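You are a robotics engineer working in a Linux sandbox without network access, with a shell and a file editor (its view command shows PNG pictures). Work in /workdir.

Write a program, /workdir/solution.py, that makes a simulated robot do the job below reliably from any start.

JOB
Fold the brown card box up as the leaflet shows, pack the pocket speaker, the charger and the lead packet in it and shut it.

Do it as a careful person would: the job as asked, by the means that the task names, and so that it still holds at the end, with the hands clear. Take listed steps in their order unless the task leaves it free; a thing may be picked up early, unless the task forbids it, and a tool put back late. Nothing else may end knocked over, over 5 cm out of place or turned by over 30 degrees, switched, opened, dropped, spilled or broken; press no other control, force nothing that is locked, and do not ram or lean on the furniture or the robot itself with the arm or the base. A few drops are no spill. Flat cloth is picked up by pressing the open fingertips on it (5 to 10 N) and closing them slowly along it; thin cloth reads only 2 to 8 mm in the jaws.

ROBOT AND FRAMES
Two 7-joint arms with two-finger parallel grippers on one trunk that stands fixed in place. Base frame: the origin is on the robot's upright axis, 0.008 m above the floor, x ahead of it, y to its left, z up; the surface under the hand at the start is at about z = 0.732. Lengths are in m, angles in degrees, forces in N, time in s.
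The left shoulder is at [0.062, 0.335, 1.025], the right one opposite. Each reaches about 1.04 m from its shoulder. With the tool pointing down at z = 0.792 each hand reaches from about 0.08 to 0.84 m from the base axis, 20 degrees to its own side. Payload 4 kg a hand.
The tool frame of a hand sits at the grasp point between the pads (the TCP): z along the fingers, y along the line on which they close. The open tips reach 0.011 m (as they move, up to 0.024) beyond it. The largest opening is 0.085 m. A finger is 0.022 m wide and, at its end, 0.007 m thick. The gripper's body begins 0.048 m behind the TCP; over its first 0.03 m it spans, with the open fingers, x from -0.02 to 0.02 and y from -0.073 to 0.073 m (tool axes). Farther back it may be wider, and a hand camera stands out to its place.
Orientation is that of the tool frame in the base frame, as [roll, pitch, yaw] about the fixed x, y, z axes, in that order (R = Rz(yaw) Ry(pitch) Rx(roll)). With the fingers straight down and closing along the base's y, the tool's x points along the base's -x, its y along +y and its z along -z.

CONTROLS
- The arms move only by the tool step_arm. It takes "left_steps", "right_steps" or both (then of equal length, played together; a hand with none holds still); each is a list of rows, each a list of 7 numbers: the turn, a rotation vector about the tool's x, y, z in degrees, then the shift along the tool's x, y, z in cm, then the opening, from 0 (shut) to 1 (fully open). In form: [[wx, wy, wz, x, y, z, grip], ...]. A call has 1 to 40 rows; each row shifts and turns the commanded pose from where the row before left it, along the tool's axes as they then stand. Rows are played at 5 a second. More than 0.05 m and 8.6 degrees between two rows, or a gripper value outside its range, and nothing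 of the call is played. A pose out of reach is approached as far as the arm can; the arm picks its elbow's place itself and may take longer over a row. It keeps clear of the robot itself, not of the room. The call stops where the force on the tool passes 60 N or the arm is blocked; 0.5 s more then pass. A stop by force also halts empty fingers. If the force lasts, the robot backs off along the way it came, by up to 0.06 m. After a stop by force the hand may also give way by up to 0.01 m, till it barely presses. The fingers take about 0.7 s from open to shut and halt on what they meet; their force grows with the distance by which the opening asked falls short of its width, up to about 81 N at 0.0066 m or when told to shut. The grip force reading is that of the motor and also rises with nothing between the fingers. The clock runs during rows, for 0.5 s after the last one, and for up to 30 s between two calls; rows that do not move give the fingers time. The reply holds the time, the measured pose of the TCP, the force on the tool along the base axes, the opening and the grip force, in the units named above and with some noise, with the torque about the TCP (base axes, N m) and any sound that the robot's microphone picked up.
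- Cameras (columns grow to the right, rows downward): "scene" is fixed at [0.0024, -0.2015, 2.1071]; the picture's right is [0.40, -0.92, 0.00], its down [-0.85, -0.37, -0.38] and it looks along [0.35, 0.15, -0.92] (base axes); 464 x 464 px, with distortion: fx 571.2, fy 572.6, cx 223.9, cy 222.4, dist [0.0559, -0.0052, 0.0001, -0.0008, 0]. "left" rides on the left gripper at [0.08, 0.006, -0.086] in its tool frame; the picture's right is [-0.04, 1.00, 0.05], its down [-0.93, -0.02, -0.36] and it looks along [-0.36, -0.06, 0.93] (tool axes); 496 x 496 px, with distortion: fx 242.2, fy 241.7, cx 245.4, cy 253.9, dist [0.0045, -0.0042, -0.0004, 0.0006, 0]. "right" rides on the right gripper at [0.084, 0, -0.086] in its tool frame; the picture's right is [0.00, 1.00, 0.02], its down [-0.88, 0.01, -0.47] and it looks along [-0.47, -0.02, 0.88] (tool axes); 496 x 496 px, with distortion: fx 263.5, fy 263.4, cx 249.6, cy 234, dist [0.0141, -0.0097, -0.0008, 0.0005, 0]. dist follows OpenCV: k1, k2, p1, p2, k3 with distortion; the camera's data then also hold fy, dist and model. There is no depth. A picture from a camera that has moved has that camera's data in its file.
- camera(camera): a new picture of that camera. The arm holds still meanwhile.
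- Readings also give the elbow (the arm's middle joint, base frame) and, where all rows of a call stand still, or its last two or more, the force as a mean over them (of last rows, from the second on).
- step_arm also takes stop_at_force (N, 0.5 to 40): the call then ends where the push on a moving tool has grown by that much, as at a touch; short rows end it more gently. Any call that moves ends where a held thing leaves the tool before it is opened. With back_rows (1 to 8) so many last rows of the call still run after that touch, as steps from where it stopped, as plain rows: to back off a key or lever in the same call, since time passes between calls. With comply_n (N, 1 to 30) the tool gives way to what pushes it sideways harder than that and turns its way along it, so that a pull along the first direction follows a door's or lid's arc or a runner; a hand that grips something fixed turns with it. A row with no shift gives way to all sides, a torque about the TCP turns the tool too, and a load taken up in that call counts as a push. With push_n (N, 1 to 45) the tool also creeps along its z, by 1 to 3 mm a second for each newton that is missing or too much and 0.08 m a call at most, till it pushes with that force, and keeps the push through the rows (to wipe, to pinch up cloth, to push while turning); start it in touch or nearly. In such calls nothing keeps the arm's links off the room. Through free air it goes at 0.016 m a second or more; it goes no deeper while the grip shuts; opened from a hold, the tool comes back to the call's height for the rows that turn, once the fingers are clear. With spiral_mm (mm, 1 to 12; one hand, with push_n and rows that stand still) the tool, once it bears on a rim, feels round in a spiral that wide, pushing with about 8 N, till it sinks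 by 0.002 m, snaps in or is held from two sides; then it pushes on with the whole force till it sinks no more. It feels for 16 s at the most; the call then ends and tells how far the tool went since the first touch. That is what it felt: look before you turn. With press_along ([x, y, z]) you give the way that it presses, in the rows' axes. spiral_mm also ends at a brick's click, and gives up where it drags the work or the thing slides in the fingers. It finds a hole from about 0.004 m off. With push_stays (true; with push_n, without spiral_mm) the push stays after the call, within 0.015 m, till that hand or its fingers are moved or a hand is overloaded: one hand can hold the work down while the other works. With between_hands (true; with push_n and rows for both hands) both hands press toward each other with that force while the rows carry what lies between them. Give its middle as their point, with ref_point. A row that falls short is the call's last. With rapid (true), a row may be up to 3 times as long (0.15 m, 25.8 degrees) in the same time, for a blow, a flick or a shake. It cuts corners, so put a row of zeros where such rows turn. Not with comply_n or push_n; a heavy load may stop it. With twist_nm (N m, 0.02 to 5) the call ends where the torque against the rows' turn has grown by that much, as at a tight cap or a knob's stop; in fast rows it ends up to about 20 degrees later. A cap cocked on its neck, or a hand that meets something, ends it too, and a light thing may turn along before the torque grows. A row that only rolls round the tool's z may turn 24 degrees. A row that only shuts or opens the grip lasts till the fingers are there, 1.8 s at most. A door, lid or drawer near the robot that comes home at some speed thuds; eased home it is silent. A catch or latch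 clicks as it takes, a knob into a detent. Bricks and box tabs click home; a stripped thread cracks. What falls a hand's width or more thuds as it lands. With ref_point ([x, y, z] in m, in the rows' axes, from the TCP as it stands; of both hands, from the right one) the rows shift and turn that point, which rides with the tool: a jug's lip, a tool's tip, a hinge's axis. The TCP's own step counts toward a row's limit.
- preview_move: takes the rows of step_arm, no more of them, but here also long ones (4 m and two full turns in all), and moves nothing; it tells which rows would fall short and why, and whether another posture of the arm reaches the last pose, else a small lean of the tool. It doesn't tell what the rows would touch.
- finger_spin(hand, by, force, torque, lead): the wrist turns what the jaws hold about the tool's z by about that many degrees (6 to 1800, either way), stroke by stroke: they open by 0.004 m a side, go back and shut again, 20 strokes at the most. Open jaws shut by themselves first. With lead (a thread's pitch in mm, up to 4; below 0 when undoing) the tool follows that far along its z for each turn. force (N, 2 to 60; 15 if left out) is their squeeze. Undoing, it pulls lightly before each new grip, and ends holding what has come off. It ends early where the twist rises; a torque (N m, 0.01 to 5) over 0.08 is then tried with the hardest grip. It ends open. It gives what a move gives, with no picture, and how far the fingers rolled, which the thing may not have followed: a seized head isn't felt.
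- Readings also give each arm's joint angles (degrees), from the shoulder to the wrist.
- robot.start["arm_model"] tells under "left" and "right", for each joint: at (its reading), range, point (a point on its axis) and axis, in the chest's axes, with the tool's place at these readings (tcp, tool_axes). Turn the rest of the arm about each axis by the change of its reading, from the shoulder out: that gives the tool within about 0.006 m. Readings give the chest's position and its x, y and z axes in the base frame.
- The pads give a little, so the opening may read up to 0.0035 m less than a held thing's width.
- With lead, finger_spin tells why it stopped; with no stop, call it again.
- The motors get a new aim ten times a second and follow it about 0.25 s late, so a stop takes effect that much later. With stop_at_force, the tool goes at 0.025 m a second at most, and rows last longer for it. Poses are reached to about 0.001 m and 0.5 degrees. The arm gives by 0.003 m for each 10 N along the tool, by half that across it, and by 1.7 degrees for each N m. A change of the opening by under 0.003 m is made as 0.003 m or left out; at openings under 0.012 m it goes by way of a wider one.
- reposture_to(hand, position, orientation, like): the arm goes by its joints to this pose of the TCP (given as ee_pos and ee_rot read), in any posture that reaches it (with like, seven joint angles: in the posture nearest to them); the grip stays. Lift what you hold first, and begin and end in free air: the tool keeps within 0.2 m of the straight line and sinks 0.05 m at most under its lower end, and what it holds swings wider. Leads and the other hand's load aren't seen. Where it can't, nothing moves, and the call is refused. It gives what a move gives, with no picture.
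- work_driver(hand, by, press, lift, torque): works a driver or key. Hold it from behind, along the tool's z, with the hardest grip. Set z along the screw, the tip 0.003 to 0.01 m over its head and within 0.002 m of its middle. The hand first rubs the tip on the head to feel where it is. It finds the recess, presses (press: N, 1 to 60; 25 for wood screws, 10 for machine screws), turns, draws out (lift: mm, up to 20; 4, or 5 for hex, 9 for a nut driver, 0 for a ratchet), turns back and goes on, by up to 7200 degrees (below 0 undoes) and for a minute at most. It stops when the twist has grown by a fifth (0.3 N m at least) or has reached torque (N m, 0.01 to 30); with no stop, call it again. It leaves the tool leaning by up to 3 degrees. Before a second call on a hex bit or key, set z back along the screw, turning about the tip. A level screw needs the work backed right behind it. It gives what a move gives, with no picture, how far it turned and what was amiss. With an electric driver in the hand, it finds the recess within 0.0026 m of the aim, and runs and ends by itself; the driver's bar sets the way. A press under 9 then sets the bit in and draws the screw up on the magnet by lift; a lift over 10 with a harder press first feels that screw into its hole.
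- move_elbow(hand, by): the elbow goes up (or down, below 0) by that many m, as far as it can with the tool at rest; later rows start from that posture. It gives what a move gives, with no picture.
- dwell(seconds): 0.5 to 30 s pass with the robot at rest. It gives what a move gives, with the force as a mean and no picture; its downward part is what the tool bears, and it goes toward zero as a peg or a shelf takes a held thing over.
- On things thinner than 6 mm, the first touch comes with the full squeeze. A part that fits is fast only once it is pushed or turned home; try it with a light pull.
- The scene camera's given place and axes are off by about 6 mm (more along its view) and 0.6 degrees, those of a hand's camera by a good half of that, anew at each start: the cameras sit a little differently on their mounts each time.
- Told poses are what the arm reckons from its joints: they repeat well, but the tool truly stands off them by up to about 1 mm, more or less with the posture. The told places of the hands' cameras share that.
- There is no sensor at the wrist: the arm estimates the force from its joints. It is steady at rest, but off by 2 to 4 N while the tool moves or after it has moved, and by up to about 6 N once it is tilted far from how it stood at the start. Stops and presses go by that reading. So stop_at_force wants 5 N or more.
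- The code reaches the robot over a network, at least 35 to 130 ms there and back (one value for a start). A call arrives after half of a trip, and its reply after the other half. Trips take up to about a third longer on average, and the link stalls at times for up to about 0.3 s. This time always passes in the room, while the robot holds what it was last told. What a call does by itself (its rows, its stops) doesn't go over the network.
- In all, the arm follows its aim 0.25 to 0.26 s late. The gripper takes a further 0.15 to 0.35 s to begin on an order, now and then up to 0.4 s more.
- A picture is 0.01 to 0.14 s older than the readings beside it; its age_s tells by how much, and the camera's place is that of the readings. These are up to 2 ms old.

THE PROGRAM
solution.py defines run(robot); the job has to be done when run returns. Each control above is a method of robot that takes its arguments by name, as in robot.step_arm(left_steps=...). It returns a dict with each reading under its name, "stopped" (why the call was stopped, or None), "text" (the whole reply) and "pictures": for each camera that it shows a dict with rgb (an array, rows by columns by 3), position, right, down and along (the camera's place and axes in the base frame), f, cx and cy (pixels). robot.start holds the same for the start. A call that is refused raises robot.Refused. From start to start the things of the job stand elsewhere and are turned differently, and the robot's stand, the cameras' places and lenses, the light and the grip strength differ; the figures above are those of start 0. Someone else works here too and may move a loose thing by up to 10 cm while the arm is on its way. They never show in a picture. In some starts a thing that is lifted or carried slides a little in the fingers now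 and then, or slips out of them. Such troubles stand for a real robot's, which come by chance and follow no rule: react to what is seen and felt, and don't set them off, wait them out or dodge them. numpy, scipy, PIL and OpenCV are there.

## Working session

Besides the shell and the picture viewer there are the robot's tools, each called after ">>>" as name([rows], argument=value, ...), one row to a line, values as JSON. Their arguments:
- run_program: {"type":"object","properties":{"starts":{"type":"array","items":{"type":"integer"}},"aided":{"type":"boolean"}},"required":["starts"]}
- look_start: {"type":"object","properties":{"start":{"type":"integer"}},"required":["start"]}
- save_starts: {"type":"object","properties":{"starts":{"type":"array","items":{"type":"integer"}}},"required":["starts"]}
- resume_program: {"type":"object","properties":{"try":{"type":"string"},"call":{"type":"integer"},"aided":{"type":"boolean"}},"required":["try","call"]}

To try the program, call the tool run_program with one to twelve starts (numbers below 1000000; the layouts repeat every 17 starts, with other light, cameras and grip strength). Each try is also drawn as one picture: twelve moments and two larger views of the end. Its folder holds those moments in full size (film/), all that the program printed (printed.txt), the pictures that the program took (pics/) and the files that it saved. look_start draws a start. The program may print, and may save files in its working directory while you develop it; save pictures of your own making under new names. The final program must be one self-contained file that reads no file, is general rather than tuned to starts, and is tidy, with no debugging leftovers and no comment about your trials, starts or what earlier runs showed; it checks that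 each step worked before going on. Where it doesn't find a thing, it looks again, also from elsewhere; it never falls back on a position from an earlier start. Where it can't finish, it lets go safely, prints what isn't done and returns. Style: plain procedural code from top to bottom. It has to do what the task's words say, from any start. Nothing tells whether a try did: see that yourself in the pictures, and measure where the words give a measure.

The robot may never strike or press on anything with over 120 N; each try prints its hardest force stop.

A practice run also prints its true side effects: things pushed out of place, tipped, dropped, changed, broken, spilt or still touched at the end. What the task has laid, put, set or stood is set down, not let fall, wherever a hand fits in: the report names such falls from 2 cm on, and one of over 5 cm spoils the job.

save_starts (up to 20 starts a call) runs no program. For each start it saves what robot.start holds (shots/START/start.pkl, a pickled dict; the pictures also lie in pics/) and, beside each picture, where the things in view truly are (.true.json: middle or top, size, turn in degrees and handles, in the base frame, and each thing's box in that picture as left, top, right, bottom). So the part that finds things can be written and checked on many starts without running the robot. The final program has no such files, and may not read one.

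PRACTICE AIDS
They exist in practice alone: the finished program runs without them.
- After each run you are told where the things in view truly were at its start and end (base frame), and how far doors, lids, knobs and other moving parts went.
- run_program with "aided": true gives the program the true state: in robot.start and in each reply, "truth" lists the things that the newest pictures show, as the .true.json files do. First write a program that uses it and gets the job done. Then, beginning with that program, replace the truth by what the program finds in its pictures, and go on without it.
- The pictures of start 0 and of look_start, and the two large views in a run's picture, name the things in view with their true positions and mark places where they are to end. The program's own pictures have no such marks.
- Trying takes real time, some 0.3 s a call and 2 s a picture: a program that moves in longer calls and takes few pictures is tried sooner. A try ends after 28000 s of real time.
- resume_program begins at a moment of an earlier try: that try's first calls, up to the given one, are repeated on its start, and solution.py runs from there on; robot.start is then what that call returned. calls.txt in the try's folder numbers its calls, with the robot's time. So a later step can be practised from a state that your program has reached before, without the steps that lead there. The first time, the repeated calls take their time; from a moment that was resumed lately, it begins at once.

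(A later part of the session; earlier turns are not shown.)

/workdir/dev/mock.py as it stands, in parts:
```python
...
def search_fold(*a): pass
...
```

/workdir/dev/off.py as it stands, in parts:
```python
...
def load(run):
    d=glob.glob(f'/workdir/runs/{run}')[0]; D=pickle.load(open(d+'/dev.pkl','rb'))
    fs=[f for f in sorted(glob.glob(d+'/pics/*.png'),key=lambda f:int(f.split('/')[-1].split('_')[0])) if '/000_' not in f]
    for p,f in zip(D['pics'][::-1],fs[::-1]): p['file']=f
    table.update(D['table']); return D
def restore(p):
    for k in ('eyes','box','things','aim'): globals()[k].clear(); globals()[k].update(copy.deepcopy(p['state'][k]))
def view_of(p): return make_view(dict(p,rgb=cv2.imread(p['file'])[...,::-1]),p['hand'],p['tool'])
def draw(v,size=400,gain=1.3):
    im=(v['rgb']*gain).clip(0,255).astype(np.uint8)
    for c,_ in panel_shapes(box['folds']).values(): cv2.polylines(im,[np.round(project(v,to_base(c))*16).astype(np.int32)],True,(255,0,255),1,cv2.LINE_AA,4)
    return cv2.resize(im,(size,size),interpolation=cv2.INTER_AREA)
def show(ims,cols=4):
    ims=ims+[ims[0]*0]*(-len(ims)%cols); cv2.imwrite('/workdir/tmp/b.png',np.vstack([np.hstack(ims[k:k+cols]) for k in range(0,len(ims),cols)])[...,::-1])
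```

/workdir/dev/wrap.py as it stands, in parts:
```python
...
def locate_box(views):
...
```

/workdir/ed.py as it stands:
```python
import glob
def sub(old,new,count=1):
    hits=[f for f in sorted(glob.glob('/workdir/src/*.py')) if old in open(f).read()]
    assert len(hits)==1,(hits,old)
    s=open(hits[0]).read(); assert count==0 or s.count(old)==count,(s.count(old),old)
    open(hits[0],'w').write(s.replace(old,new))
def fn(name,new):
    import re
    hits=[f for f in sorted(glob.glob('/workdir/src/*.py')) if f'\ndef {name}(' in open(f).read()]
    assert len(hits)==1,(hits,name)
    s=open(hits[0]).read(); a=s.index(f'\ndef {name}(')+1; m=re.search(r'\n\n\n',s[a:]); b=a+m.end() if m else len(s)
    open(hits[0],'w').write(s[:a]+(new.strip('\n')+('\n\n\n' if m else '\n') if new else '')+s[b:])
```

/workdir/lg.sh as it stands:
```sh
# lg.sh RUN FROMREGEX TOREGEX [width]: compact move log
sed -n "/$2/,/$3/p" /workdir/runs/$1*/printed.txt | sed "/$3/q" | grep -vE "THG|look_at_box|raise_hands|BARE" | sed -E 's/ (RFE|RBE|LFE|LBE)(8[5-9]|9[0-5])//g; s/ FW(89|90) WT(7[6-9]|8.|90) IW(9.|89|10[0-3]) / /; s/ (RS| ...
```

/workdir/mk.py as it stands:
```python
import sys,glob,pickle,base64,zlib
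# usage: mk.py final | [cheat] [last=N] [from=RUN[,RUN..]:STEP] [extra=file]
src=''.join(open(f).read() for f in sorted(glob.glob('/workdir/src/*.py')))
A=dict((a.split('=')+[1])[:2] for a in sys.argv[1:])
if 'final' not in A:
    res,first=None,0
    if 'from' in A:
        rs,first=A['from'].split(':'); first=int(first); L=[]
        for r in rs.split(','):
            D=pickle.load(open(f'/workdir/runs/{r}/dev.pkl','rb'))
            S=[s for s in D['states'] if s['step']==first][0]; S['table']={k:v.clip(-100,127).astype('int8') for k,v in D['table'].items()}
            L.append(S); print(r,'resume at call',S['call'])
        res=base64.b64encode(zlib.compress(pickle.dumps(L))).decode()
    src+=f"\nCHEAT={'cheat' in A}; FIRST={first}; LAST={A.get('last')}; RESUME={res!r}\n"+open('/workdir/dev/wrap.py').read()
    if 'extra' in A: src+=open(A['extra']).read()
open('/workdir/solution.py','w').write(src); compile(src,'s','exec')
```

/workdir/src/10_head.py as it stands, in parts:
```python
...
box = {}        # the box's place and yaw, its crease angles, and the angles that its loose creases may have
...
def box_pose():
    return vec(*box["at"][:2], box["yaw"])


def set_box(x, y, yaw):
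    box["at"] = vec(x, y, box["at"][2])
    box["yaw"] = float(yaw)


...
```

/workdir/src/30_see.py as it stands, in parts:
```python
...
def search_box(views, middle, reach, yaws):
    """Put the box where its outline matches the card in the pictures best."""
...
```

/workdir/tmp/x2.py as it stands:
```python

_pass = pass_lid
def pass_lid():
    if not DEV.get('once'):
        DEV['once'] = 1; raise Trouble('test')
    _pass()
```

View /workdir/runs/054_start46/film.png

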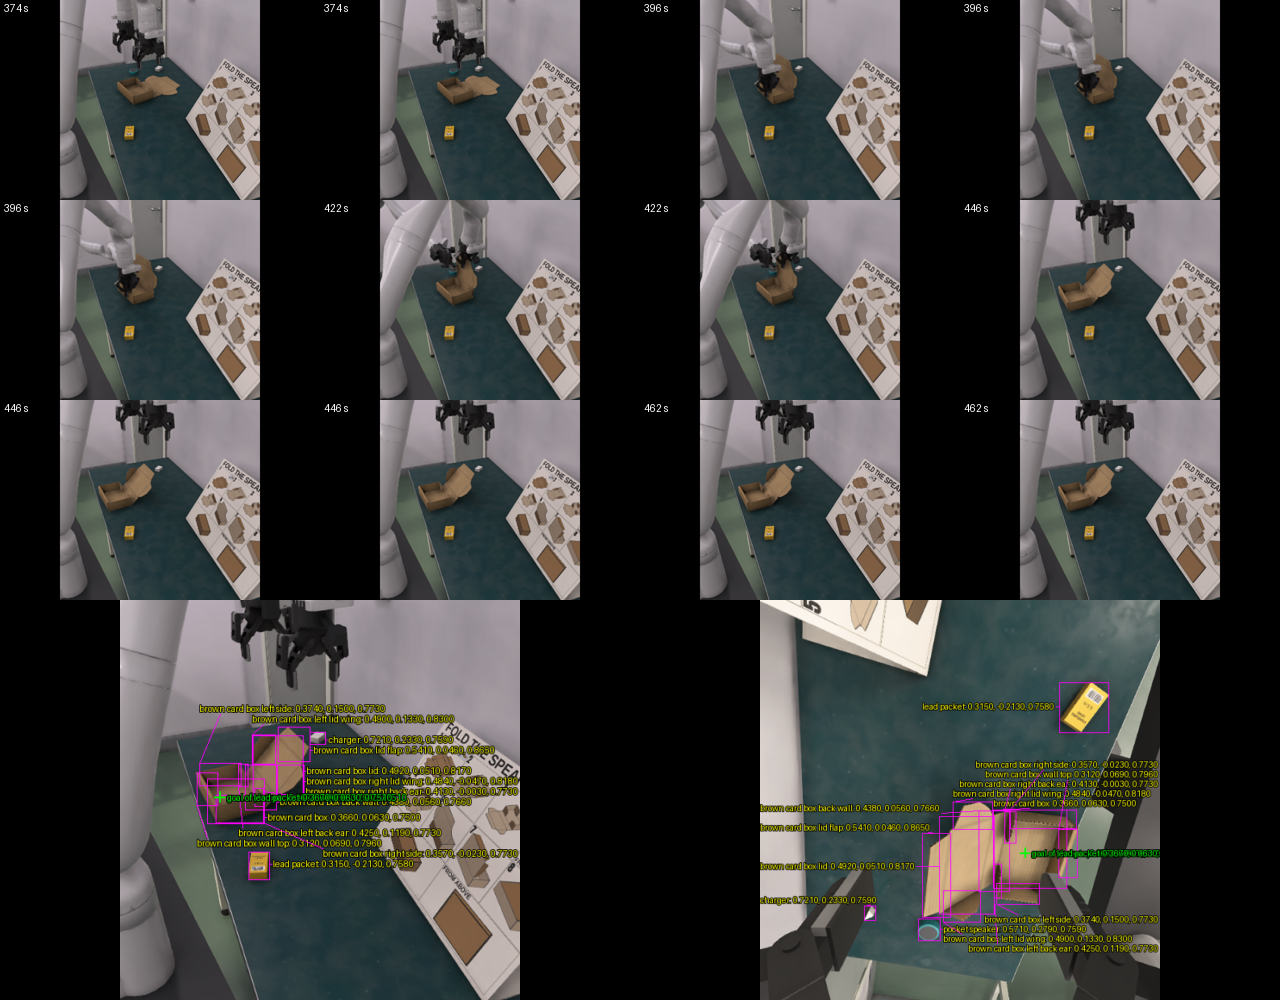

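View /workdir/tmp/b.png

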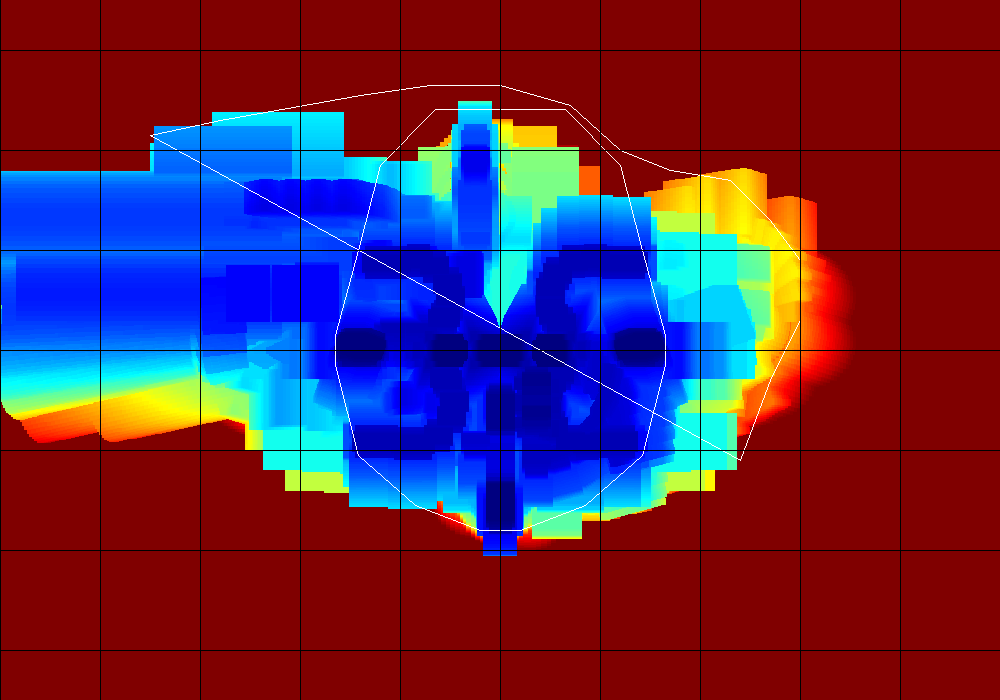

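```bash
cd /workdir && ./lg.sh 054 'step 7' 'XXX' 170; cat src/50_survey.py
```

```text
== step 7 fold_lid () call 189 t=374
LOC 192 [0.95] 476 59 272 err[0.3 -0.4 -0.1 -0.3] t0  0.1s
193 380 raise:1299 R[28 -54 15] e[0 1 -1] F[1 0 -1] w36.4/0 L[-150 132 99] e[0 -1 -1] F[1 0 1] w40.3/0 | err[0.3 -0.4 -0.1 -0.3]
196 382 raise:1302 R[28 -53 14] e[0 0 0] F[0 -1 -1] w9.5/32 | err[0.3 -0.4 -0.1 -0.3]
198 385 raise:1304 R[27 -59 43] e[1 1 0] F[0 -3 -3] w9.5/32 | err[-0.9 -4.3 46.9 -0.3] t20
199 388 raise:1305 L[-59 132 98] e[1 -1 0] F[1 -1 2] w2.9/27 | BW1 err[-0.9 -4.3 46.9 0.7] t20
201 392 raise:1309 R[27 -55 14] e[1 2 -1] F[-1 -3 -1] w9.5/32 L[-59 57 90] e[1 -1 -1] F[1 2 4] w2.9/27 | BW86 LID5 err[-1.8 -2.3 -0.1 0.7]
203 399 raise:1312 R[29 -53 84] e[-1 0 0] F[-1 -2 -1] w34.4/0 | BW85 LID5 err[-0.9 -4.3 -0.1 -0.3]
204 402 take:1269 R[-8 57 127] e[0 0 1] F[1 -3 -1] w40.3/0 | BW83 LID7 err[-0.9 -5.3 -0.1 -0.3]
205 404 take:1270 R[-8 56 128] e[0 0 0] F[1 -2 -2] w3.2/27 | BW83 LID7 err[-0.9 -5.3 -0.1 -0.3]
207 408 raise:1314 L[-151 57 89] e[1 -1 0] F[0 0 2] w30.1/0 | BW83 LID7 err[-0.9 -6.3 -0.1 -0.3]
208 412 fold:1339 L[-108 84 113] e[0 0 0] F[0 -1 1] w0.0/26 | BW82 LID8 err[-1.0 -7.3 -0.1 -0.3]
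209 415 fold:1341 L[-55 35 108] e[1 1 1] F[-1 -2 0] w0.0/26 | BW80 LID10 FLA1 LW155 err[1.1 -5.4 -0.1 -0.3]
211 424 fold:1343 L[-150 20 130] e[0 0 0] F[0 1 1] w0.0/26 | BW80 LID9 LW92 err[-1.0 -8.3 -0.1 -0.3]
wing 90.0
test; trying again
214 428 let:335 L[-204 9 155] e[0 0 0] F[1 0 0] w0.0/26 R[14 57 183] e[0 0 0] F[0 -2 -1] w22.9/0 | BW43 LID1 FLA1 LW92 err[-8.1 -110.1 -0.1 -8.3]
LOC 218 [0.05, 0.16, 0.16] 476 59 272 err[-8.1 -110.1 -0.1 -8.3] t0 BW88/43 LW90/92 1.1s
LOC 221 [0.02, 0.24, 0.24] 476 59 272 err[-8.1 -110.1 -0.1 -8.3] t0 BW88/43 LW90/92 1.2s
LOC 224 [0.11, 0.15, 0.14] 476 59 272 err[-8.1 -110.1 -0.1 -8.3] t0 BW88/43 LW90/92 1.3s
LOC 227 [0.16, 0.15, 0.15] 476 59 272 err[-8.1 -110.1 -0.1 -8.3] t0 BW88/43 LW90/92 1.2s
the box is not to be seen; trying again
228 446 let:335 L[-40 33 319] e[-1 -1 1] F[1 0 0] w84.8/0 R[179 24 319] e[0 0 0] F[0 -1 -1] w85.0/0 | BW43 LID1 FLA1 LW92 err[-8.1 -110.1 -0.1 -8.3]
LOC 231 [0.03, 0.18, 0.18] 476 59 272 err[-8.1 -110.1 -0.1 -8.3] t0 BW88/43 LW90/92 1.2s
LOC 234 [0.02, 0.28, 0.28] 476 59 272 err[-8.1 -110.1 -0.1 -8.3] t0 BW88/43 LW90/92 1.2s
LOC 237 [0.11, 0.17, 0.14] 476 59 272 err[-8.1 -110.1 -0.1 -8.3] t0 BW88/43 LW90/92 1.2s
LOC 240 [0.17, 0.14, 0.14] 476 59 272 err[-8.1 -110.1 -0.1 -8.3] t0 BW88/43 LW90/92 1.2s
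Stopped, as the box is not to be seen. Not done: folding the back wall, the wings and the flap
241 462 let:335 L[-41 33 320] e[-1 0 1] F[1 0 -1] w84.8/0 R[178 23 320] e[0 0 0] F[-1 -2 -1] w85.0/0 | BW43 LID1 FLA1 LW92 err[-8.1 -110.1 -0.1 -8.3]
END 241 t=462 BW43 LID1 FLA1 LW92 err[-8.1 -110.1 -0.1 -8.3]
                                                                                                                                                                          
# ---------------------------------------------------------------- looking round

def look(hands=HANDS):
    return [make_view(ask("camera", camera=hand)["pictures"][hand], hand, tool_pose(hand)) for hand in hands]


def look_from(poses):
    glide({hand: [pose] for hand, pose in poses.items()})
    return look(poses)


def overview(shift=0):
    """Pictures of the whole table: from behind toward the robot, and from the middle to both sides."""
    back = look_from({hand: above((540 - shift, -SIDE[hand] * (170 + shift)), 320, pointing(0, 15, 180), OPEN)
                      for hand in HANDS})
    return back + look_from({hand: above((430 + shift, -SIDE[hand] * (250 + shift)), 320,
                                         pointing(90 * SIDE[hand], 15, 90 * SIDE[hand]), OPEN) for hand in HANDS})


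def over_box(hand, shift=(0, 0), height=CLEAR):
    """Where a hand looks down on the box from its own side."""
    return above(to_base((0, 30, 0))[:2] + shift + vec(0, -110 * SIDE[hand]), height, pointing(-90 * SIDE[hand]), OPEN)


def at_rest(hand):
    return above((400, -400 * SIDE[hand]), 335, pointing(0), OPEN)


def take_posture():
    """Bring both hands to their resting places, elbows up and cameras ahead."""
    raise_hands(335)
    for hand in sorted(HANDS, key=lambda hand: abs(aim[hand][0][1])):
        place, axes, width, _ = at_rest(hand)
        ask("reposture_to", hand=hand, position=(place / 1000).tolist(), like=[-15, -5, 0, 100, 15, 85, -10],
            orientation=Rotation.from_matrix(axes).as_euler("xyz", degrees=True).tolist())
        anchor([hand])


def feel_table():
    """Find the table's height by touching the flat blank with both hands."""
    def press(height, step):
        middle = to_base((0, 10, 0))
        return {hand: [above(middle + vec(0, -75 * SIDE[hand], 0), height, pointing(-90 * SIDE[hand]), 0, step)]
                for hand in HANDS}

    glide(press(35, 30))
    if not move(press(-25, 3), touch=8):
        raise Trouble("the table is not to be felt")
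    box["at"][2] += min(fingertips(hand)[2] for hand in HANDS) - CARD
    move(press(-3, 3))
    box["at"][2] += np.mean([fingertips(hand)[2] for hand in HANDS]) - CARD
    glide(press(110, 30))


def survey():
    """Find the blank, the table's height and edges, the cameras' errors and the things."""
    take_posture()
    for shift in (0, 50, -40):
        views = overview(shift)
        search_box(views, MAP_MIDDLE, 350, range(0, 360, 6))
        if fit_box(views) < 0.2:
            continue
        near = look_from({hand: over_box(hand, height=150) for hand in HANDS})
        search_box(near, box_pose(), 130, box["yaw"] + np.arange(-40, 41, 5))
        feel_table()
        if fit_box(views + near, calibrate=True) > 0.7 and bare_share(HANDS) < MOVED:
            map_table(views + near)
            things.update(find_things(views + near, MAP_MIDDLE, 600))
            return
    raise Trouble("the flat box is not to be found")


def look_at_box(shift):
    return look_from({hand: over_box(hand, shift, CLEAR + np.linalg.norm(shift)) for hand in HANDS})


def inspect_box():
    """Look at the box from above, measure where and how it lies, and note the things beside it."""
    raise_hands(CLEAR - 60)
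    for shift in ((0, 0), (-50, 0), (0, 70), (0, -70)):
        views = look_at_box(shift)
        if locate_box(views):
            things.update(find_things(views, box["at"], 350))
            return views
    raise Trouble("the box is not to be seen")


def expect(angles, loose=None):
    """Note the angles that creases should now have, and the angles among which to search for them."""
    box["folds"].update(angles)
    for panel in angles:
        box["loose"].pop(panel, None)
        if loose is not None:
            box["loose"][panel] = loose


def check_folds(panels, least):
    views = inspect_box()
    for panel in panels:
        search_fold(views, panel, box["folds"][panel] + np.arange(-12, 13, 3))
        if box["folds"][panel] < least:
            raise Trouble(f"the {panel} is not folded")


def bare_share(hands):
    """How much of the box's place shows bare table in new pictures, leaving out what a hand may hold."""
    seen = []
    for view in look(hands):
        held = outline_mask(view, [view["tool"][0] + np.mgrid[-40:41:80, -40:41:80, -30:1:30].reshape(3, -1).T])
        seen.extend(view["card"][box_mask(view, box["folds"]) & ~view["fingers"] & ~held])
    return np.sum(np.array(seen) < 0) / max(len(seen), 5000)


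def check_place():
    if bare_share(HANDS) > MOVED:
        raise Trouble("the box is not where it was")


def persist(step, *arguments):
    """Do a step; after a trouble let go and try it again, three times in all."""
    for tries_left in (2, 1, 0):
        try:
            return step(*arguments)
        except Trouble as trouble:
            if not tries_left:
                raise
            print(f"{trouble}; trying again")
            let_go()
```

```bash
cd /workdir && cat src/30_see.py; cat dev/off.py
```

```text
# ---------------------------------------------------------------- pictures

def make_view(picture, hand, tool):
    """A hand camera's picture, white-balanced on the grey fingers, with its geometry."""
    view = {"hand": hand, "tool": tool, "size": picture["rgb"].shape[0], "told": np.array(picture["position"]) * 1000,
            "axes": np.array([picture["right"], picture["down"], picture["along"]]),
            "focal": vec(picture["f"], picture.get("fy", picture["f"])), "middle": vec(picture["cx"], picture["cy"]),
            "dist": picture.get("dist", np.zeros(5)), "rgb": picture["rgb"].astype(np.float32)}
    view["fingers"] = finger_mask(view)
    if eyes[hand]["gain"] is None:
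        grey = np.median(view["rgb"][ndimage.binary_erosion(view["fingers"], iterations=14)], axis=0) + 1
        eyes[hand]["gain"] = np.clip(grey[1] / grey, 0.75, 1.3).astype(np.float32)
    view["rgb"] = np.minimum(view["rgb"] * eyes[hand]["gain"], 255 * eyes[hand]["gain"].min())
    red, blue, _ = hues(cv2.GaussianBlur(view["rgb"], (0, 0), 1))
    brown = (red > 0.03) & (red - blue > 0.18) & (red - blue < 0.55 + 3 * red)
    view["card"] = (brown.astype(np.float32) - (red < -0.09)) * ~view["fingers"]
    return view


def hues(rgb):
    """Redness, blueness and brightness, each as a logarithm."""
    logs = np.log(np.maximum(rgb, 0) + 4)
    return logs[..., 0] - logs[..., 1], logs[..., 2] - logs[..., 1], logs[..., 1]


def camera_place(view):
    return view["told"] + eyes[view["hand"]]["error"][:3] @ view["axes"]


def project(view, points):
    """The pixels at which points of the base frame show."""
    axes = Rotation.from_rotvec(eyes[view["hand"]]["error"][3:], degrees=True).as_matrix() @ view["axes"]
    local = (points - camera_place(view)) @ axes.T
    depth = np.maximum(local[..., 2], 5)
    x, y = local[..., 0] / depth, local[..., 1] / depth
    k1, k2, p1, p2 = view["dist"][:4]
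    r2 = np.minimum(x * x + y * y, 3)
    radial = 1 + k1 * r2 + k2 * r2 * r2 + 2 * (p1 * y + p2 * x)
    return np.stack([x * radial + p2 * r2, y * radial + p1 * r2], axis=-1) * view["focal"] + view["middle"]


def pixels(image, places, outside=0.0):
    return cv2.remap(image, places.astype(np.float32), None, cv2.INTER_LINEAR, borderValue=(outside,) * 3)


def outline_mask(view, solids):
    """The pixels that convex solids cover, each given by its corners in the base frame."""
    mask = np.zeros((view["size"], view["size"]), np.uint8)
    for corners in solids:
        hull = cv2.convexHull(np.round(project(view, corners) * 16).astype(np.int32))
        cv2.fillConvexPoly(mask, hull, 1, shift=4)
    return mask > 0


def finger_mask(view):
    """The pixels that the camera's own gripper covers."""
    place, axes, width = view["tool"]
    tip, gap = tip_length(width), width / 2
    parts = [(11, [(gap, tip), (gap + 13, tip - 5), (gap + 14, tip - 47), (gap, tip - 47)]),
             (17, [(gap + 2, tip - 40), (gap + 31, tip - 40), (66 + gap / 4, -63), (60, -80), (7, -80)]),
             (21, [(0, -45), (22, -45), (45, -70), (0, -80)])]
    solids = [np.array([(x, way * y, z) for x in (-half, half) for y, z in profile]) @ axes.T + place
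              for half, profile in parts for way in (-1, 1)]
    return ndimage.binary_dilation(outline_mask(view, solids), iterations=8)


def ground(middle, reach, step, height=0.0):
    """A square grid of points at a height over the table; rows run along x and columns along y."""
    offsets = np.arange(-reach, reach + step / 2, step)
    x, y = np.meshgrid(middle[0] + offsets, middle[1] + offsets, indexing="ij")
    return np.dstack([x, y, np.full_like(x, box["at"][2] + height, float)])


def box_mask(view, folds):
    return outline_mask(view, [to_base(np.vstack([corners + normal * CARD / 2, corners - normal * CARD / 2]))
                               for corners, normal in panel_shapes(folds).values()])


# ---------------------------------------------------------------- finding the box

def search_box(views, middle, reach, yaws):
    """Put the box where its outline matches the card in the pictures best."""
    step, half = 5, 300
    best = (-np.inf, *box["at"][:2], box["yaw"])
    maps = [pixels(view["card"], project(view, ground(middle, reach + half, step))) for view in views]
    for yaw in yaws:
        set_box(*middle[:2], yaw)
        score = 0
        for view, seen in zip(views, maps):
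            eye = camera_place(view) - box["at"]
            shape = np.zeros((2 * half // step + 1,) * 2, np.float32)
            for corners, _ in panel_shapes(box["folds"]).values():
                corners = to_base(corners) - box["at"]
                shadow = eye + (corners - eye) * eye[2] / np.maximum(eye[2] - corners[:, 2:], 20)
                cv2.fillPoly(shape, [np.round((shadow[:, 1::-1] + half) / step * 16).astype(np.int32)], 1, shift=4)
            near = cv2.dilate(shape, np.ones((9, 9)))
            score = score + cv2.matchTemplate(seen, 2 * shape - near, cv2.TM_CCORR)
        row, column = np.unravel_index(score.argmax(), score.shape)
        best = max(best, (score.max(), middle[0] - reach + row * step, middle[1] - reach + column * step, yaw))
    set_box(*best[1:])


def search_fold(views, panel, angles):
    """Set a crease to the angle at which the box covers the card in the pictures best."""
    def score(angle):
        folds = {**box["folds"], panel: angle}
        covered = [view["card"][box_mask(view, folds) & ~view["fingers"]] for view in views]
        return sum(card.sum() - 0.5 * np.sum(card == 0) for card in covered) - abs(angle - box["folds"][panel])

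    box["folds"][panel] = float(max(angles, key=score))


def outline_points(view):
    """Points along the box's outline in a picture: their panels, flat places, pixels and outward ways."""
    panels, points, alongs, outs = [], [], [], []
    for index, (name, (axes, shift)) in enumerate(panel_poses(box["folds"]).items()):
        eye = (to_box(camera_place(view)) - shift) @ axes
        corners = np.array([(x, y, CARD / 2) for x, y in PANELS[name][3]])
        for start, end in zip(corners, np.roll(corners, -1, axis=0)):
            length = np.linalg.norm(end - start)
            along = (end - start) / length
            out = vec(along[1], -along[0], 0)
            face = vec(0, 0, -np.sign((eye - start) @ out * (eye - start)[2]))
            for distance in np.arange(length / 2 % 3, length, 3):
                panels.append(index)
                points.append(start + along * distance + face * CARD / 2)
                alongs.append(along)
                outs.append(out + face)
    panels, points = np.array(panels), np.array(points)
    places, ahead, outside = (project(view, folded(panels, points + step)) for step in (0, alongs, outs))
    ways = (ahead - places)[:, ::-1] * (1, -1)
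    ways *= np.sign((ways * (outside - places)).sum(axis=1, keepdims=True))
    ways /= np.linalg.norm(ways, axis=1, keepdims=True) + 1e-9
    covered = (box_mask(view, box["folds"]) | view["fingers"]).astype(np.float32)
    free = pixels(covered, places[:, None] + ways[:, None] * vec(2.5, 4, 6, 8)[:, None], 1).max(axis=1) < 0.5
    return panels[free], points[free], places[free], ways[free]


def find_edges(view, span):
    """The outline's points, each moved to the nearest edge of card within a span, and which of them have one."""
    panels, points, places, ways = outline_points(view)
    if not len(points):
        return panels, points, places, ways, np.zeros(0, bool)
    offsets = np.arange(-span - 3, span + 3.1, 0.25)
    lines = places[:, None] + ways[:, None] * offsets[:, None]
    card = pixels(view["card"], lines)
    fall = -ndimage.gaussian_filter1d(pixels(view["rgb"], lines)[..., 0], 3, axis=1, order=1)[:, 12:-12]
    fall *= (card[:, :-24] > 0.5) & (card[:, 24:] < -0.5)
    places = places + ways * offsets[12 + fall.argmax(axis=1), None]
    return panels, points, places, ways, fall.max(axis=1) > 0.3


def fit_box(views, loose=(), calibrate=False):
    """Fit the box's pose, its loose creases and, if asked, the cameras' mounting errors to the pictures.

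    Gives the share of the outline that then lies on an edge.
    """
    def misses(values):
        set_box(*values[:3])
        box["folds"].update(zip(loose, values[3:]))
        for hand, error in zip(HANDS, values[3 + len(loose):].reshape(-1, 6)):
            eyes[hand]["error"] = error
        return np.concatenate([((project(view, folded(panels, points)) - places) * ways).sum(axis=1)[found]
                               for view, (panels, points, places, ways, found) in zip(views, edges)])

    start = vec(*box_pose(), *[box["folds"][panel] for panel in loose], *np.zeros(12 * calibrate))
    weights = vec(0.05, 0.05, 0.1, *[0.15] * len(loose), *[0.6, 0.6, 0.6, 5, 5, 5] * 2 * calibrate)
    leeway = vec(*[np.inf] * 3, *[12] * len(loose), *[np.inf] * 12 * calibrate)
    values = start
    for span in (14, 8, 4, 2.5):
        edges = [find_edges(view, span) for view in views]
        values = least_squares(lambda trial: np.append(misses(trial), (trial - start) * weights), values,
                               bounds=(start - leeway, start + leeway), loss="cauchy", f_scale=span / 3, max_nfev=12).x
        close = np.abs(misses(values)) < 1.5
    return close.sum() / max(60, sum(len(edge[0]) for edge in edges))


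def locate_box(views):
    """Measure the box's pose and its loose creases, searching around where it was. Tells whether it was found."""
    pose, folds = box_pose(), dict(box["folds"])
    results = []
    for reach, turn in ((0, 0), (130, 40), (250, 180)):
        if reach:
            search_box(views, pose, reach, pose[2] + np.arange(-turn, turn + 1, 5))
        for panel, angles in box["loose"].items():
            search_fold(views, panel, angles)
        results.append((fit_box(views, list(box["loose"])), box_pose(), box["folds"]))
        set_box(*pose)
        box["folds"] = dict(folds)
        if results[-1][0] > 0.75:
            break
    share, pose, folds = max(results, key=lambda result: result[0])
    if share > 0.45:
        set_box(*pose)
        box["folds"] = folds
    return share > 0.45


import pickle,glob,time,sys
for f in sorted(glob.glob('/workdir/src/*.py')): exec(compile(open(f).read(),f,'exec'))
np.set_printoptions(suppress=True,precision=2,linewidth=200)
def survey_data(f):
    D=pickle.load(open(f,'rb'))
    for h in HANDS: eyes[h]=dict(gain=None,error=np.zeros(6))
    V={}
    for p in D['pics']: V.setdefault(p['tag'],[]).append(make_view(p,p['hand'],(*p['tool'],85)))
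    box.update(at=vec(0,0,np.mean(D['z'])),yaw=0,folds=dict.fromkeys(PANELS,0.),loose={})
    return D,V
SV=sorted(glob.glob('/workdir/runs/*/survey.pkl'))
def calibrated(f):
    D,V=survey_data(f); c=pickle.load(open('/workdir/tmp/cal.pkl','rb'))[f]; box.update(at=c[0]['at'],yaw=c[0]['yaw'])
    for h in HANDS: eyes[h]['error']=c[1][h]
    return D,V
import copy
def load(run):
    d=glob.glob(f'/workdir/runs/{run}')[0]; D=pickle.load(open(d+'/dev.pkl','rb'))
    fs=[f for f in sorted(glob.glob(d+'/pics/*.png'),key=lambda f:int(f.split('/')[-1].split('_')[0])) if '/000_' not in f]
    for p,f in zip(D['pics'][::-1],fs[::-1]): p['file']=f
    table.update(D['table']); return D
def restore(p):
    for k in ('eyes','box','things','aim'): globals()[k].clear(); globals()[k].update(copy.deepcopy(p['state'][k]))
def view_of(p): return make_view(dict(p,rgb=cv2.imread(p['file'])[...,::-1]),p['hand'],p['tool'])
def draw(v,size=400,gain=1.3):
    im=(v['rgb']*gain).clip(0,255).astype(np.uint8)
    for c,_ in panel_shapes(box['folds']).values(): cv2.polylines(im,[np.round(project(v,to_base(c))*16).astype(np.int32)],True,(255,0,255),1,cv2.LINE_AA,4)
    return cv2.resize(im,(size,size),interpolation=cv2.INTER_AREA)
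def show(ims,cols=4):
    ims=ims+[ims[0]*0]*(-len(ims)%cols); cv2.imwrite('/workdir/tmp/b.png',np.vstack([np.hstack(ims[k:k+cols]) for k in range(0,len(ims),cols)])[...,::-1])
```

```bash
cd /workdir && cat > tmp/e.py <<'EOF'
from ed import *
fn('locate_box','''def locate_box(views):
    """Measure the box's pose and its loose creases, searching around where it was. Tells whether it was found."""
    pose, folds = box_pose(), dict(box["folds"])
    halfway = {panel: np.median(angles) for panel, angles in box["loose"].items()}
    results = []
    for guess, searches in (({}, [(0, 0)]), ({}, [(130, 40)]), (halfway, [(150, 40), (40, 10)]),
                            ({}, [(250, 180), (40, 10)])):
        box["folds"].update(guess)
        for reach, turn in searches:
            if reach:
                search_box(views, box_pose(), reach, box["yaw"] + np.arange(-turn, turn + 1, 5))
            for panel, angles in box["loose"].items():
                search_fold(views, panel, angles)
        results.append((fit_box(views, list(box["loose"])), box_pose(), box["folds"]))
        set_box(*pose)
        box["folds"] = dict(folds)
        if results[-1][0] > 0.75:
            break
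    share, pose, folds = max(results, key=lambda result: result[0])
    if share > 0.45:
        set_box(*pose)
        box["folds"] = folds
    return share > 0.45
''')
EOF
PYTHONPATH=. python3 tmp/e.py; cat > tmp/t20.py <<'EOF'
exec(open('dev/off.py').read())
D=load('054*'); P=[p for p in D['pics'] if p['call']>214]
_f=fit_box
def fit_box(*a,**k):
    r=_f(*a,**k); print('  ',round(r,2),box_pose(),{n:round(box['folds'][n]) for n in box['loose']}); return r
for i in range(0,8,2):
    restore(P[i]); V=[view_of(p) for p in P[i:i+2]]; t=time.time(); print(locate_box(V),time.time()-t, P[i]['truth']['brown card box']['centre'])
ims=[]
for p in D['pics']:
    if p['call'] in (212,213): restore(p); ims.append(draw(view_of(p),496))
show(ims,2)
EOF
python3 tmp/t20.py
```

```text
   0.05 [491.42  49.41 245.57] {'back wall': 60, 'left wing': 90}
   0.16 [462.67  19.21 238.09] {'back wall': 65, 'left wing': 105}
   0.87 [366.12  63.79 264.5 ] {'back wall': 44, 'left wing': 78}
True 0.9488258361816406 [0.366, 0.063, 0.75]
   0.02 [496.02  57.67 261.96] {'back wall': 77, 'left wing': 103}
   0.24 [406.93  59.05 263.77] {'back wall': 60, 'left wing': 117}
   0.81 [366.04  63.36 264.44] {'back wall': 44, 'left wing': 64}
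True 0.9082376956939697 [0.366, 0.063, 0.75]
   0.11 [466.26  60.02 272.36] {'back wall': 84, 'left wing': 102}
   0.15 [469.4   38.78 315.45] {'back wall': 66, 'left wing': 117}
   0.8 [365.69  63.04 264.51] {'back wall': 44, 'left wing': 47}
True 0.9596338272094727 [0.366, 0.063, 0.75]
   0.16 [447.89  48.72 254.8 ] {'back wall': 64, 'left wing': 99}
   0.15 [469.03  47.07 243.19] {'back wall': 76, 'left wing': 104}
   0.85 [365.29  63.74 264.48] {'back wall': 44, 'left wing': 87}
True 0.9156200885772705 [0.366, 0.063, 0.75]
```

View /workdir/tmp/b.png

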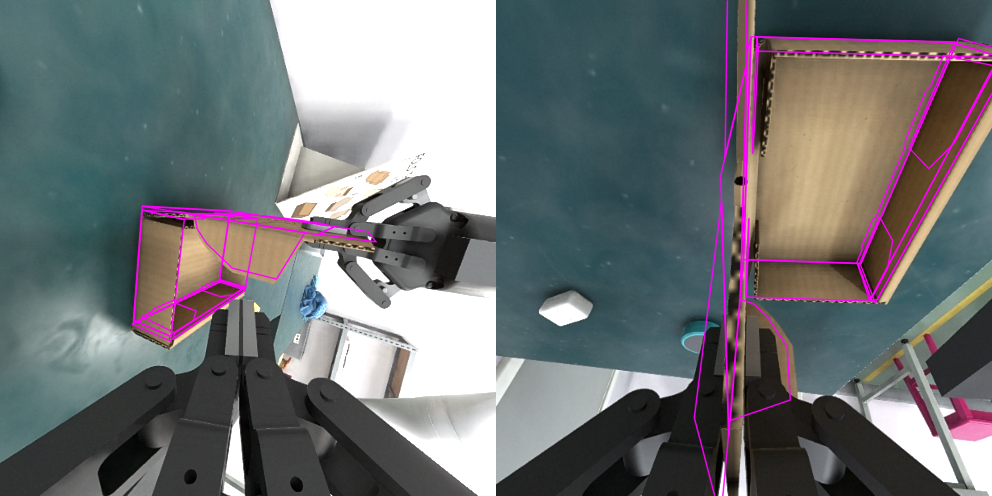

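```bash
cd /workdir && python3 mk.py from=052_start46:7 last=8 extra=tmp/x2.py
```

```text
052_start46 resume at call 189
```

>>> resume_program(try="052_start46", call=189, aided=true)

```text
start 46: the program ran to its end; ended at 541 s after 71 calls; force stops 0; side effects: none; picture: runs/055_start46/film.png
truly, at the start (base frame, m): brown card box middle [0.401, 0.016, 0.75], turned -92.0 degrees; pocket speaker middle [0.557, 0.189, 0.759], turned 122.0 degrees; brown card box inside top [0.403, 0.016, 0.751], turned -92.0 degrees; charger middle [0.687, 0.013, 0.759], turned 120.0 degrees; lead packet middle [0.315, -0.213, 0.758], turned -29.0 degrees; brown card box left back ear middle [0.483, 0.123, 0.75], turned to 0.0 degrees (shut 90.0, open 0.0); brown card box left side middle [0.405, 0.126, 0.75], turned to 0.0 degrees (shut 90.0, open 0.0); brown card box left lid wing middle [0.56, 0.109, 0.75], turned to 0.0 degrees (shut 90.0, open 0.0); brown card box left front ear middle [0.323, 0.128, 0.75], turned to -0.0 degrees (shut 90.0, open 0.0); brown card box right back ear middle [0.476, -0.095, 0.75], turned to 0.0 degrees (shut 90.0, open 0.0); brown card box right lid wing middle [0.553, -0.087, 0.75], turned to 0.0 degrees (shut 90.0, open 0.0); brown card box back wall middle [0.48, 0.014, 0.75], turned to -0.0 degrees (shut 90.0, open 0.0); brown card box right side middle [0.397, -0.093, 0.75], turned to 0.0 degrees (shut 90.0, open 0.0); brown card box lid middle [0.554, 0.011, 0.75], turned to -0.0 degrees (shut 90.0, open 0.0); leaflet middle [0.61, -0.479, 0.881], turned -104.0 degrees; brown card box lid flap middle [0.624, 0.009, 0.75], turned to 0.0 degrees (shut 90.0, open 0.0)
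truly, at the end (base frame, m): brown card box middle [0.363, 0.06, 0.75], turned -95.0 degrees; pocket speaker middle [0.571, 0.279, 0.759], turned 122.0 degrees; brown card box inside top [0.365, 0.06, 0.752], turned -95.0 degrees; charger middle [0.721, 0.233, 0.759], turned 119.0 degrees; lead packet middle [0.315, -0.213, 0.758], turned -29.0 degrees; brown card box right lid wing middle [0.493, -0.031, 0.81], turned to 94.9 degrees (shut 90.0, open 0.0); brown card box left side middle [0.37, 0.147, 0.773], turned to 88.9 degrees (shut 90.0, open 0.0); brown card box right side middle [0.356, -0.026, 0.773], turned to 88.9 degrees (shut 90.0, open 0.0); brown card box left lid wing middle [0.506, 0.13, 0.81], turned to 95.1 degrees (shut 90.0, open 0.0); brown card box right back ear middle [0.412, -0.005, 0.773], turned to 88.1 degrees (shut 90.0, open 0.0); brown card box left back ear middle [0.422, 0.117, 0.773], turned to 89.0 degrees (shut 90.0, open 0.0); brown card box wall top middle [0.31, 0.065, 0.796], turned to 76.2 degrees (shut 90.0, open 0.0); brown card box lid flap middle [0.549, 0.045, 0.837], turned to 67.9 degrees (shut 90.0, open 0.0); brown card box lid middle [0.505, 0.049, 0.795], turned to 0.5 degrees (shut 90.0, open 0.0); brown card box inner wall middle [0.314, 0.064, 0.774], turned to 102.6 degrees (shut 90.0, open 0.0); brown card box back wall middle [0.44, 0.054, 0.76], turned to 27.3 degrees (shut 90.0, open 0.0)
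truly, parts that move: brown card box left back ear turns from 90 (shut) to 0 (open) degrees: 0 at the start, 0 to 89.3 on the way, 89 at the end; brown card box left side turns from 90 (shut) to 0 (open) degrees: 0 at the start, 0 to 88.9 on the way, 88.9 at the end; brown card box left lid wing turns from 90 (shut) to 0 (open) degrees: 0 at the start, -0.1 to 159.5 on the way, 95.1 at the end; brown card box left front ear turns from 90 (shut) to 0 (open) degrees: -0 at the start, -0 to 89.6 on the way, 89.6 at the end; brown card box right back ear turns from 90 (shut) to 0 (open) degrees: 0 at the start, 0 to 89.3 on the way, 88.1 at the end; brown card box right lid wing turns from 90 (shut) to 0 (open) degrees: 0 at the start, 0 to 162.6 on the way, 94.9 at the end; brown card box back wall turns from 90 (shut) to 0 (open) degrees: -0 at the start, -0.4 to 87.5 on the way, 27.3 at the end; brown card box right side turns from 90 (shut) to 0 (open) degrees: 0 at the start, 0 to 88.9 on the way, 88.9 at the end
```

```bash
cd /workdir && ./lg.sh 055 'test; try' 'XXX' 170
```

```text
test; trying again
214 428 let:335 L[-203 9 156] e[0 -1 0] F[0 -1 1] w0.0/26 R[16 57 184] e[-1 0 0] F[0 -2 -1] w22.9/0 | BW43 LID1 FLA1 LW90 err[-6.2 -111.2 -0.1 -7.3]
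LOC 218 [0.09, 0.16, 0.89] 365 61 265 err[0.2 0.1 -0.1 -0.3] t0 BW43/43 LW77/90 0.8s
219 436 catch:1327 R[1 188 104] e[-1 -1 -1] F[-1 -2 0] w50.4/0 | BW43 LID1 FLA1 LW90 err[0.2 0.1 -0.1 -0.3]
220 439 take:1284 L[-45 -59 17] e[0 0 1] F[0 -1 0] w40.0/0 | BW43 LID1 FLA1 LW90 err[0.2 0.1 -0.1 -0.3]
221 440 take:1285 L[-45 -55 18] e[0 0 0] F[0 0 0] w9.5/32 | BW42 LID1 FLA1 LW90 err[1.4 -1.8 -0.1 -0.3]
223 449 catch:1330 R[-9 57 128] e[0 -1 0] F[1 -1 -1] w2.9/27 | BW85 LID5 LW90 err[1.5 -2.8 -0.1 -0.3]
225 452 leave:1290 L[-46 -55 100] e[1 0 0] F[1 0 -1] w36.4/0 | BW83 LID7 LW90 err[1.7 -5.8 -0.1 -0.3]
226 456 fold:1343 L[-108 84 113] e[0 0 1] F[0 1 1] w0.0/26 | BW82 LID8 LW90 err[1.8 -6.8 -0.1 -0.3]
227 460 fold:1345 L[-54 36 109] e[0 1 0] F[-1 -1 0] w0.0/26 | BW81 LID8 LW157 err[1.6 -4.8 0.9 -0.3] t1
229 469 fold:1347 L[-151 21 130] e[1 -1 0] F[1 1 2] w0.0/26 | BW81 LID8 LW95 err[1.8 -6.8 -0.1 -0.3]
wing 90.0
232 473 take:1273 L[-52 56 128] e[0 0 0] F[2 0 0] w40.3/0 | BW81 LID8 LW95 err[1.8 -6.8 -0.1 -0.3]
233 474 take:1274 L[-53 57 128] e[1 -1 0] F[1 1 0] w2.9/27 | BW81 LID8 LW95 err[1.8 -6.8 -0.1 -0.3]
235 479 pass:1356 R[54 57 128] e[0 0 0] F[0 -4 -3] w2.9/27 | BW81 LID8 LW95 err[1.8 -6.8 -0.1 -0.3]
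237 484 pass:1356 L[10 57 128] e[0 -1 0] F[1 2 0] w2.9/27 | BW81 LID8 LW95 err[1.8 -6.8 -0.1 -0.3]
239 488 pass:1359 R[160 56 150] e[0 0 0] F[1 -2 -2] w30.1/0 | BW81 LID8 LW95 err[1.8 -6.8 -0.1 -0.3]
240 492 fold:1343 R[110 85 110] e[0 -1 0] F[2 -4 -3] w0.0/25 | BW81 LID8 LW95 err[1.8 -6.8 -0.1 -0.3]
241 495 fold:1345 R[58 36 107] e[-1 1 1] F[3 -7 -3] w0.0/26 | BW80 LID9 FLA1 RW156 LW95 err[-0.3 -4.9 0.9 0.7]
243 504 fold:1347 R[150 20 129] e[0 0 1] F[2 -1 -2] w0.0/25 | BW81 LID9 RW95 LW95 err[1.9 -7.8 -0.1 -0.3]
wing 105.0
246 509 take:1284 R[45 -60 18] e[0 0 0] F[0 -1 0] w38.9/0 | BW81 LID9 RW95 LW95 err[0.8 -6.8 -0.1 -0.3]
247 510 take:1285 R[45 -55 17] e[0 0 0] F[0 -4 -1] w9.5/32 | BW85 LID5 RW95 LW95 err[1.4 -1.8 -0.1 -0.3]
249 514 fold:1368 L[-26 57 160] e[1 -1 0] F[0 1 -1] w2.9/26 | BW85 LID6 FLA-1 RW95 LW95 err[1.4 -1.8 -0.1 0.7]
251 520 fold:1372 L[-25 196 35] e[0 1 0] F[-1 -2 -1] w2.9/26 | BW10 FLA118 RW95 LW95 err[1.3 -0.8 -0.1 -0.3]
253 530 fold:1374 L[-25 112 144] e[0 0 0] F[0 0 -2] w2.9/26 | BW61 LID4 FLA64 RW95 LW95 err[1.4 -1.8 -0.1 -0.3]
255 536 fold:1376 L[-26 101 180] e[1 0 0] F[-1 0 -2] w30.1/0 | BW27 LID5 FLA68 RW95 LW95 err[1.4 -1.8 -0.1 -0.3]
256 538 leave:1290 R[45 -55 101] e[0 0 -1] F[2 -3 -2] w36.4/0 | BW27 FLA68 RW95 LW95 err[1.4 -1.8 -0.1 -0.3]
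LOC 260 [0.88] 363 60 265 err[0.5 -0.4 -0.1 -0.4] t0 BW27/27 FLA70/68 RW95/95 LW94/95 0.3s
The box is folded, packed and shut.
END 260 t=541 BW27 FLA68 RW95 LW95 err[0.5 -0.4 -0.1 -0.4]
                                                                                                                                                                          
```

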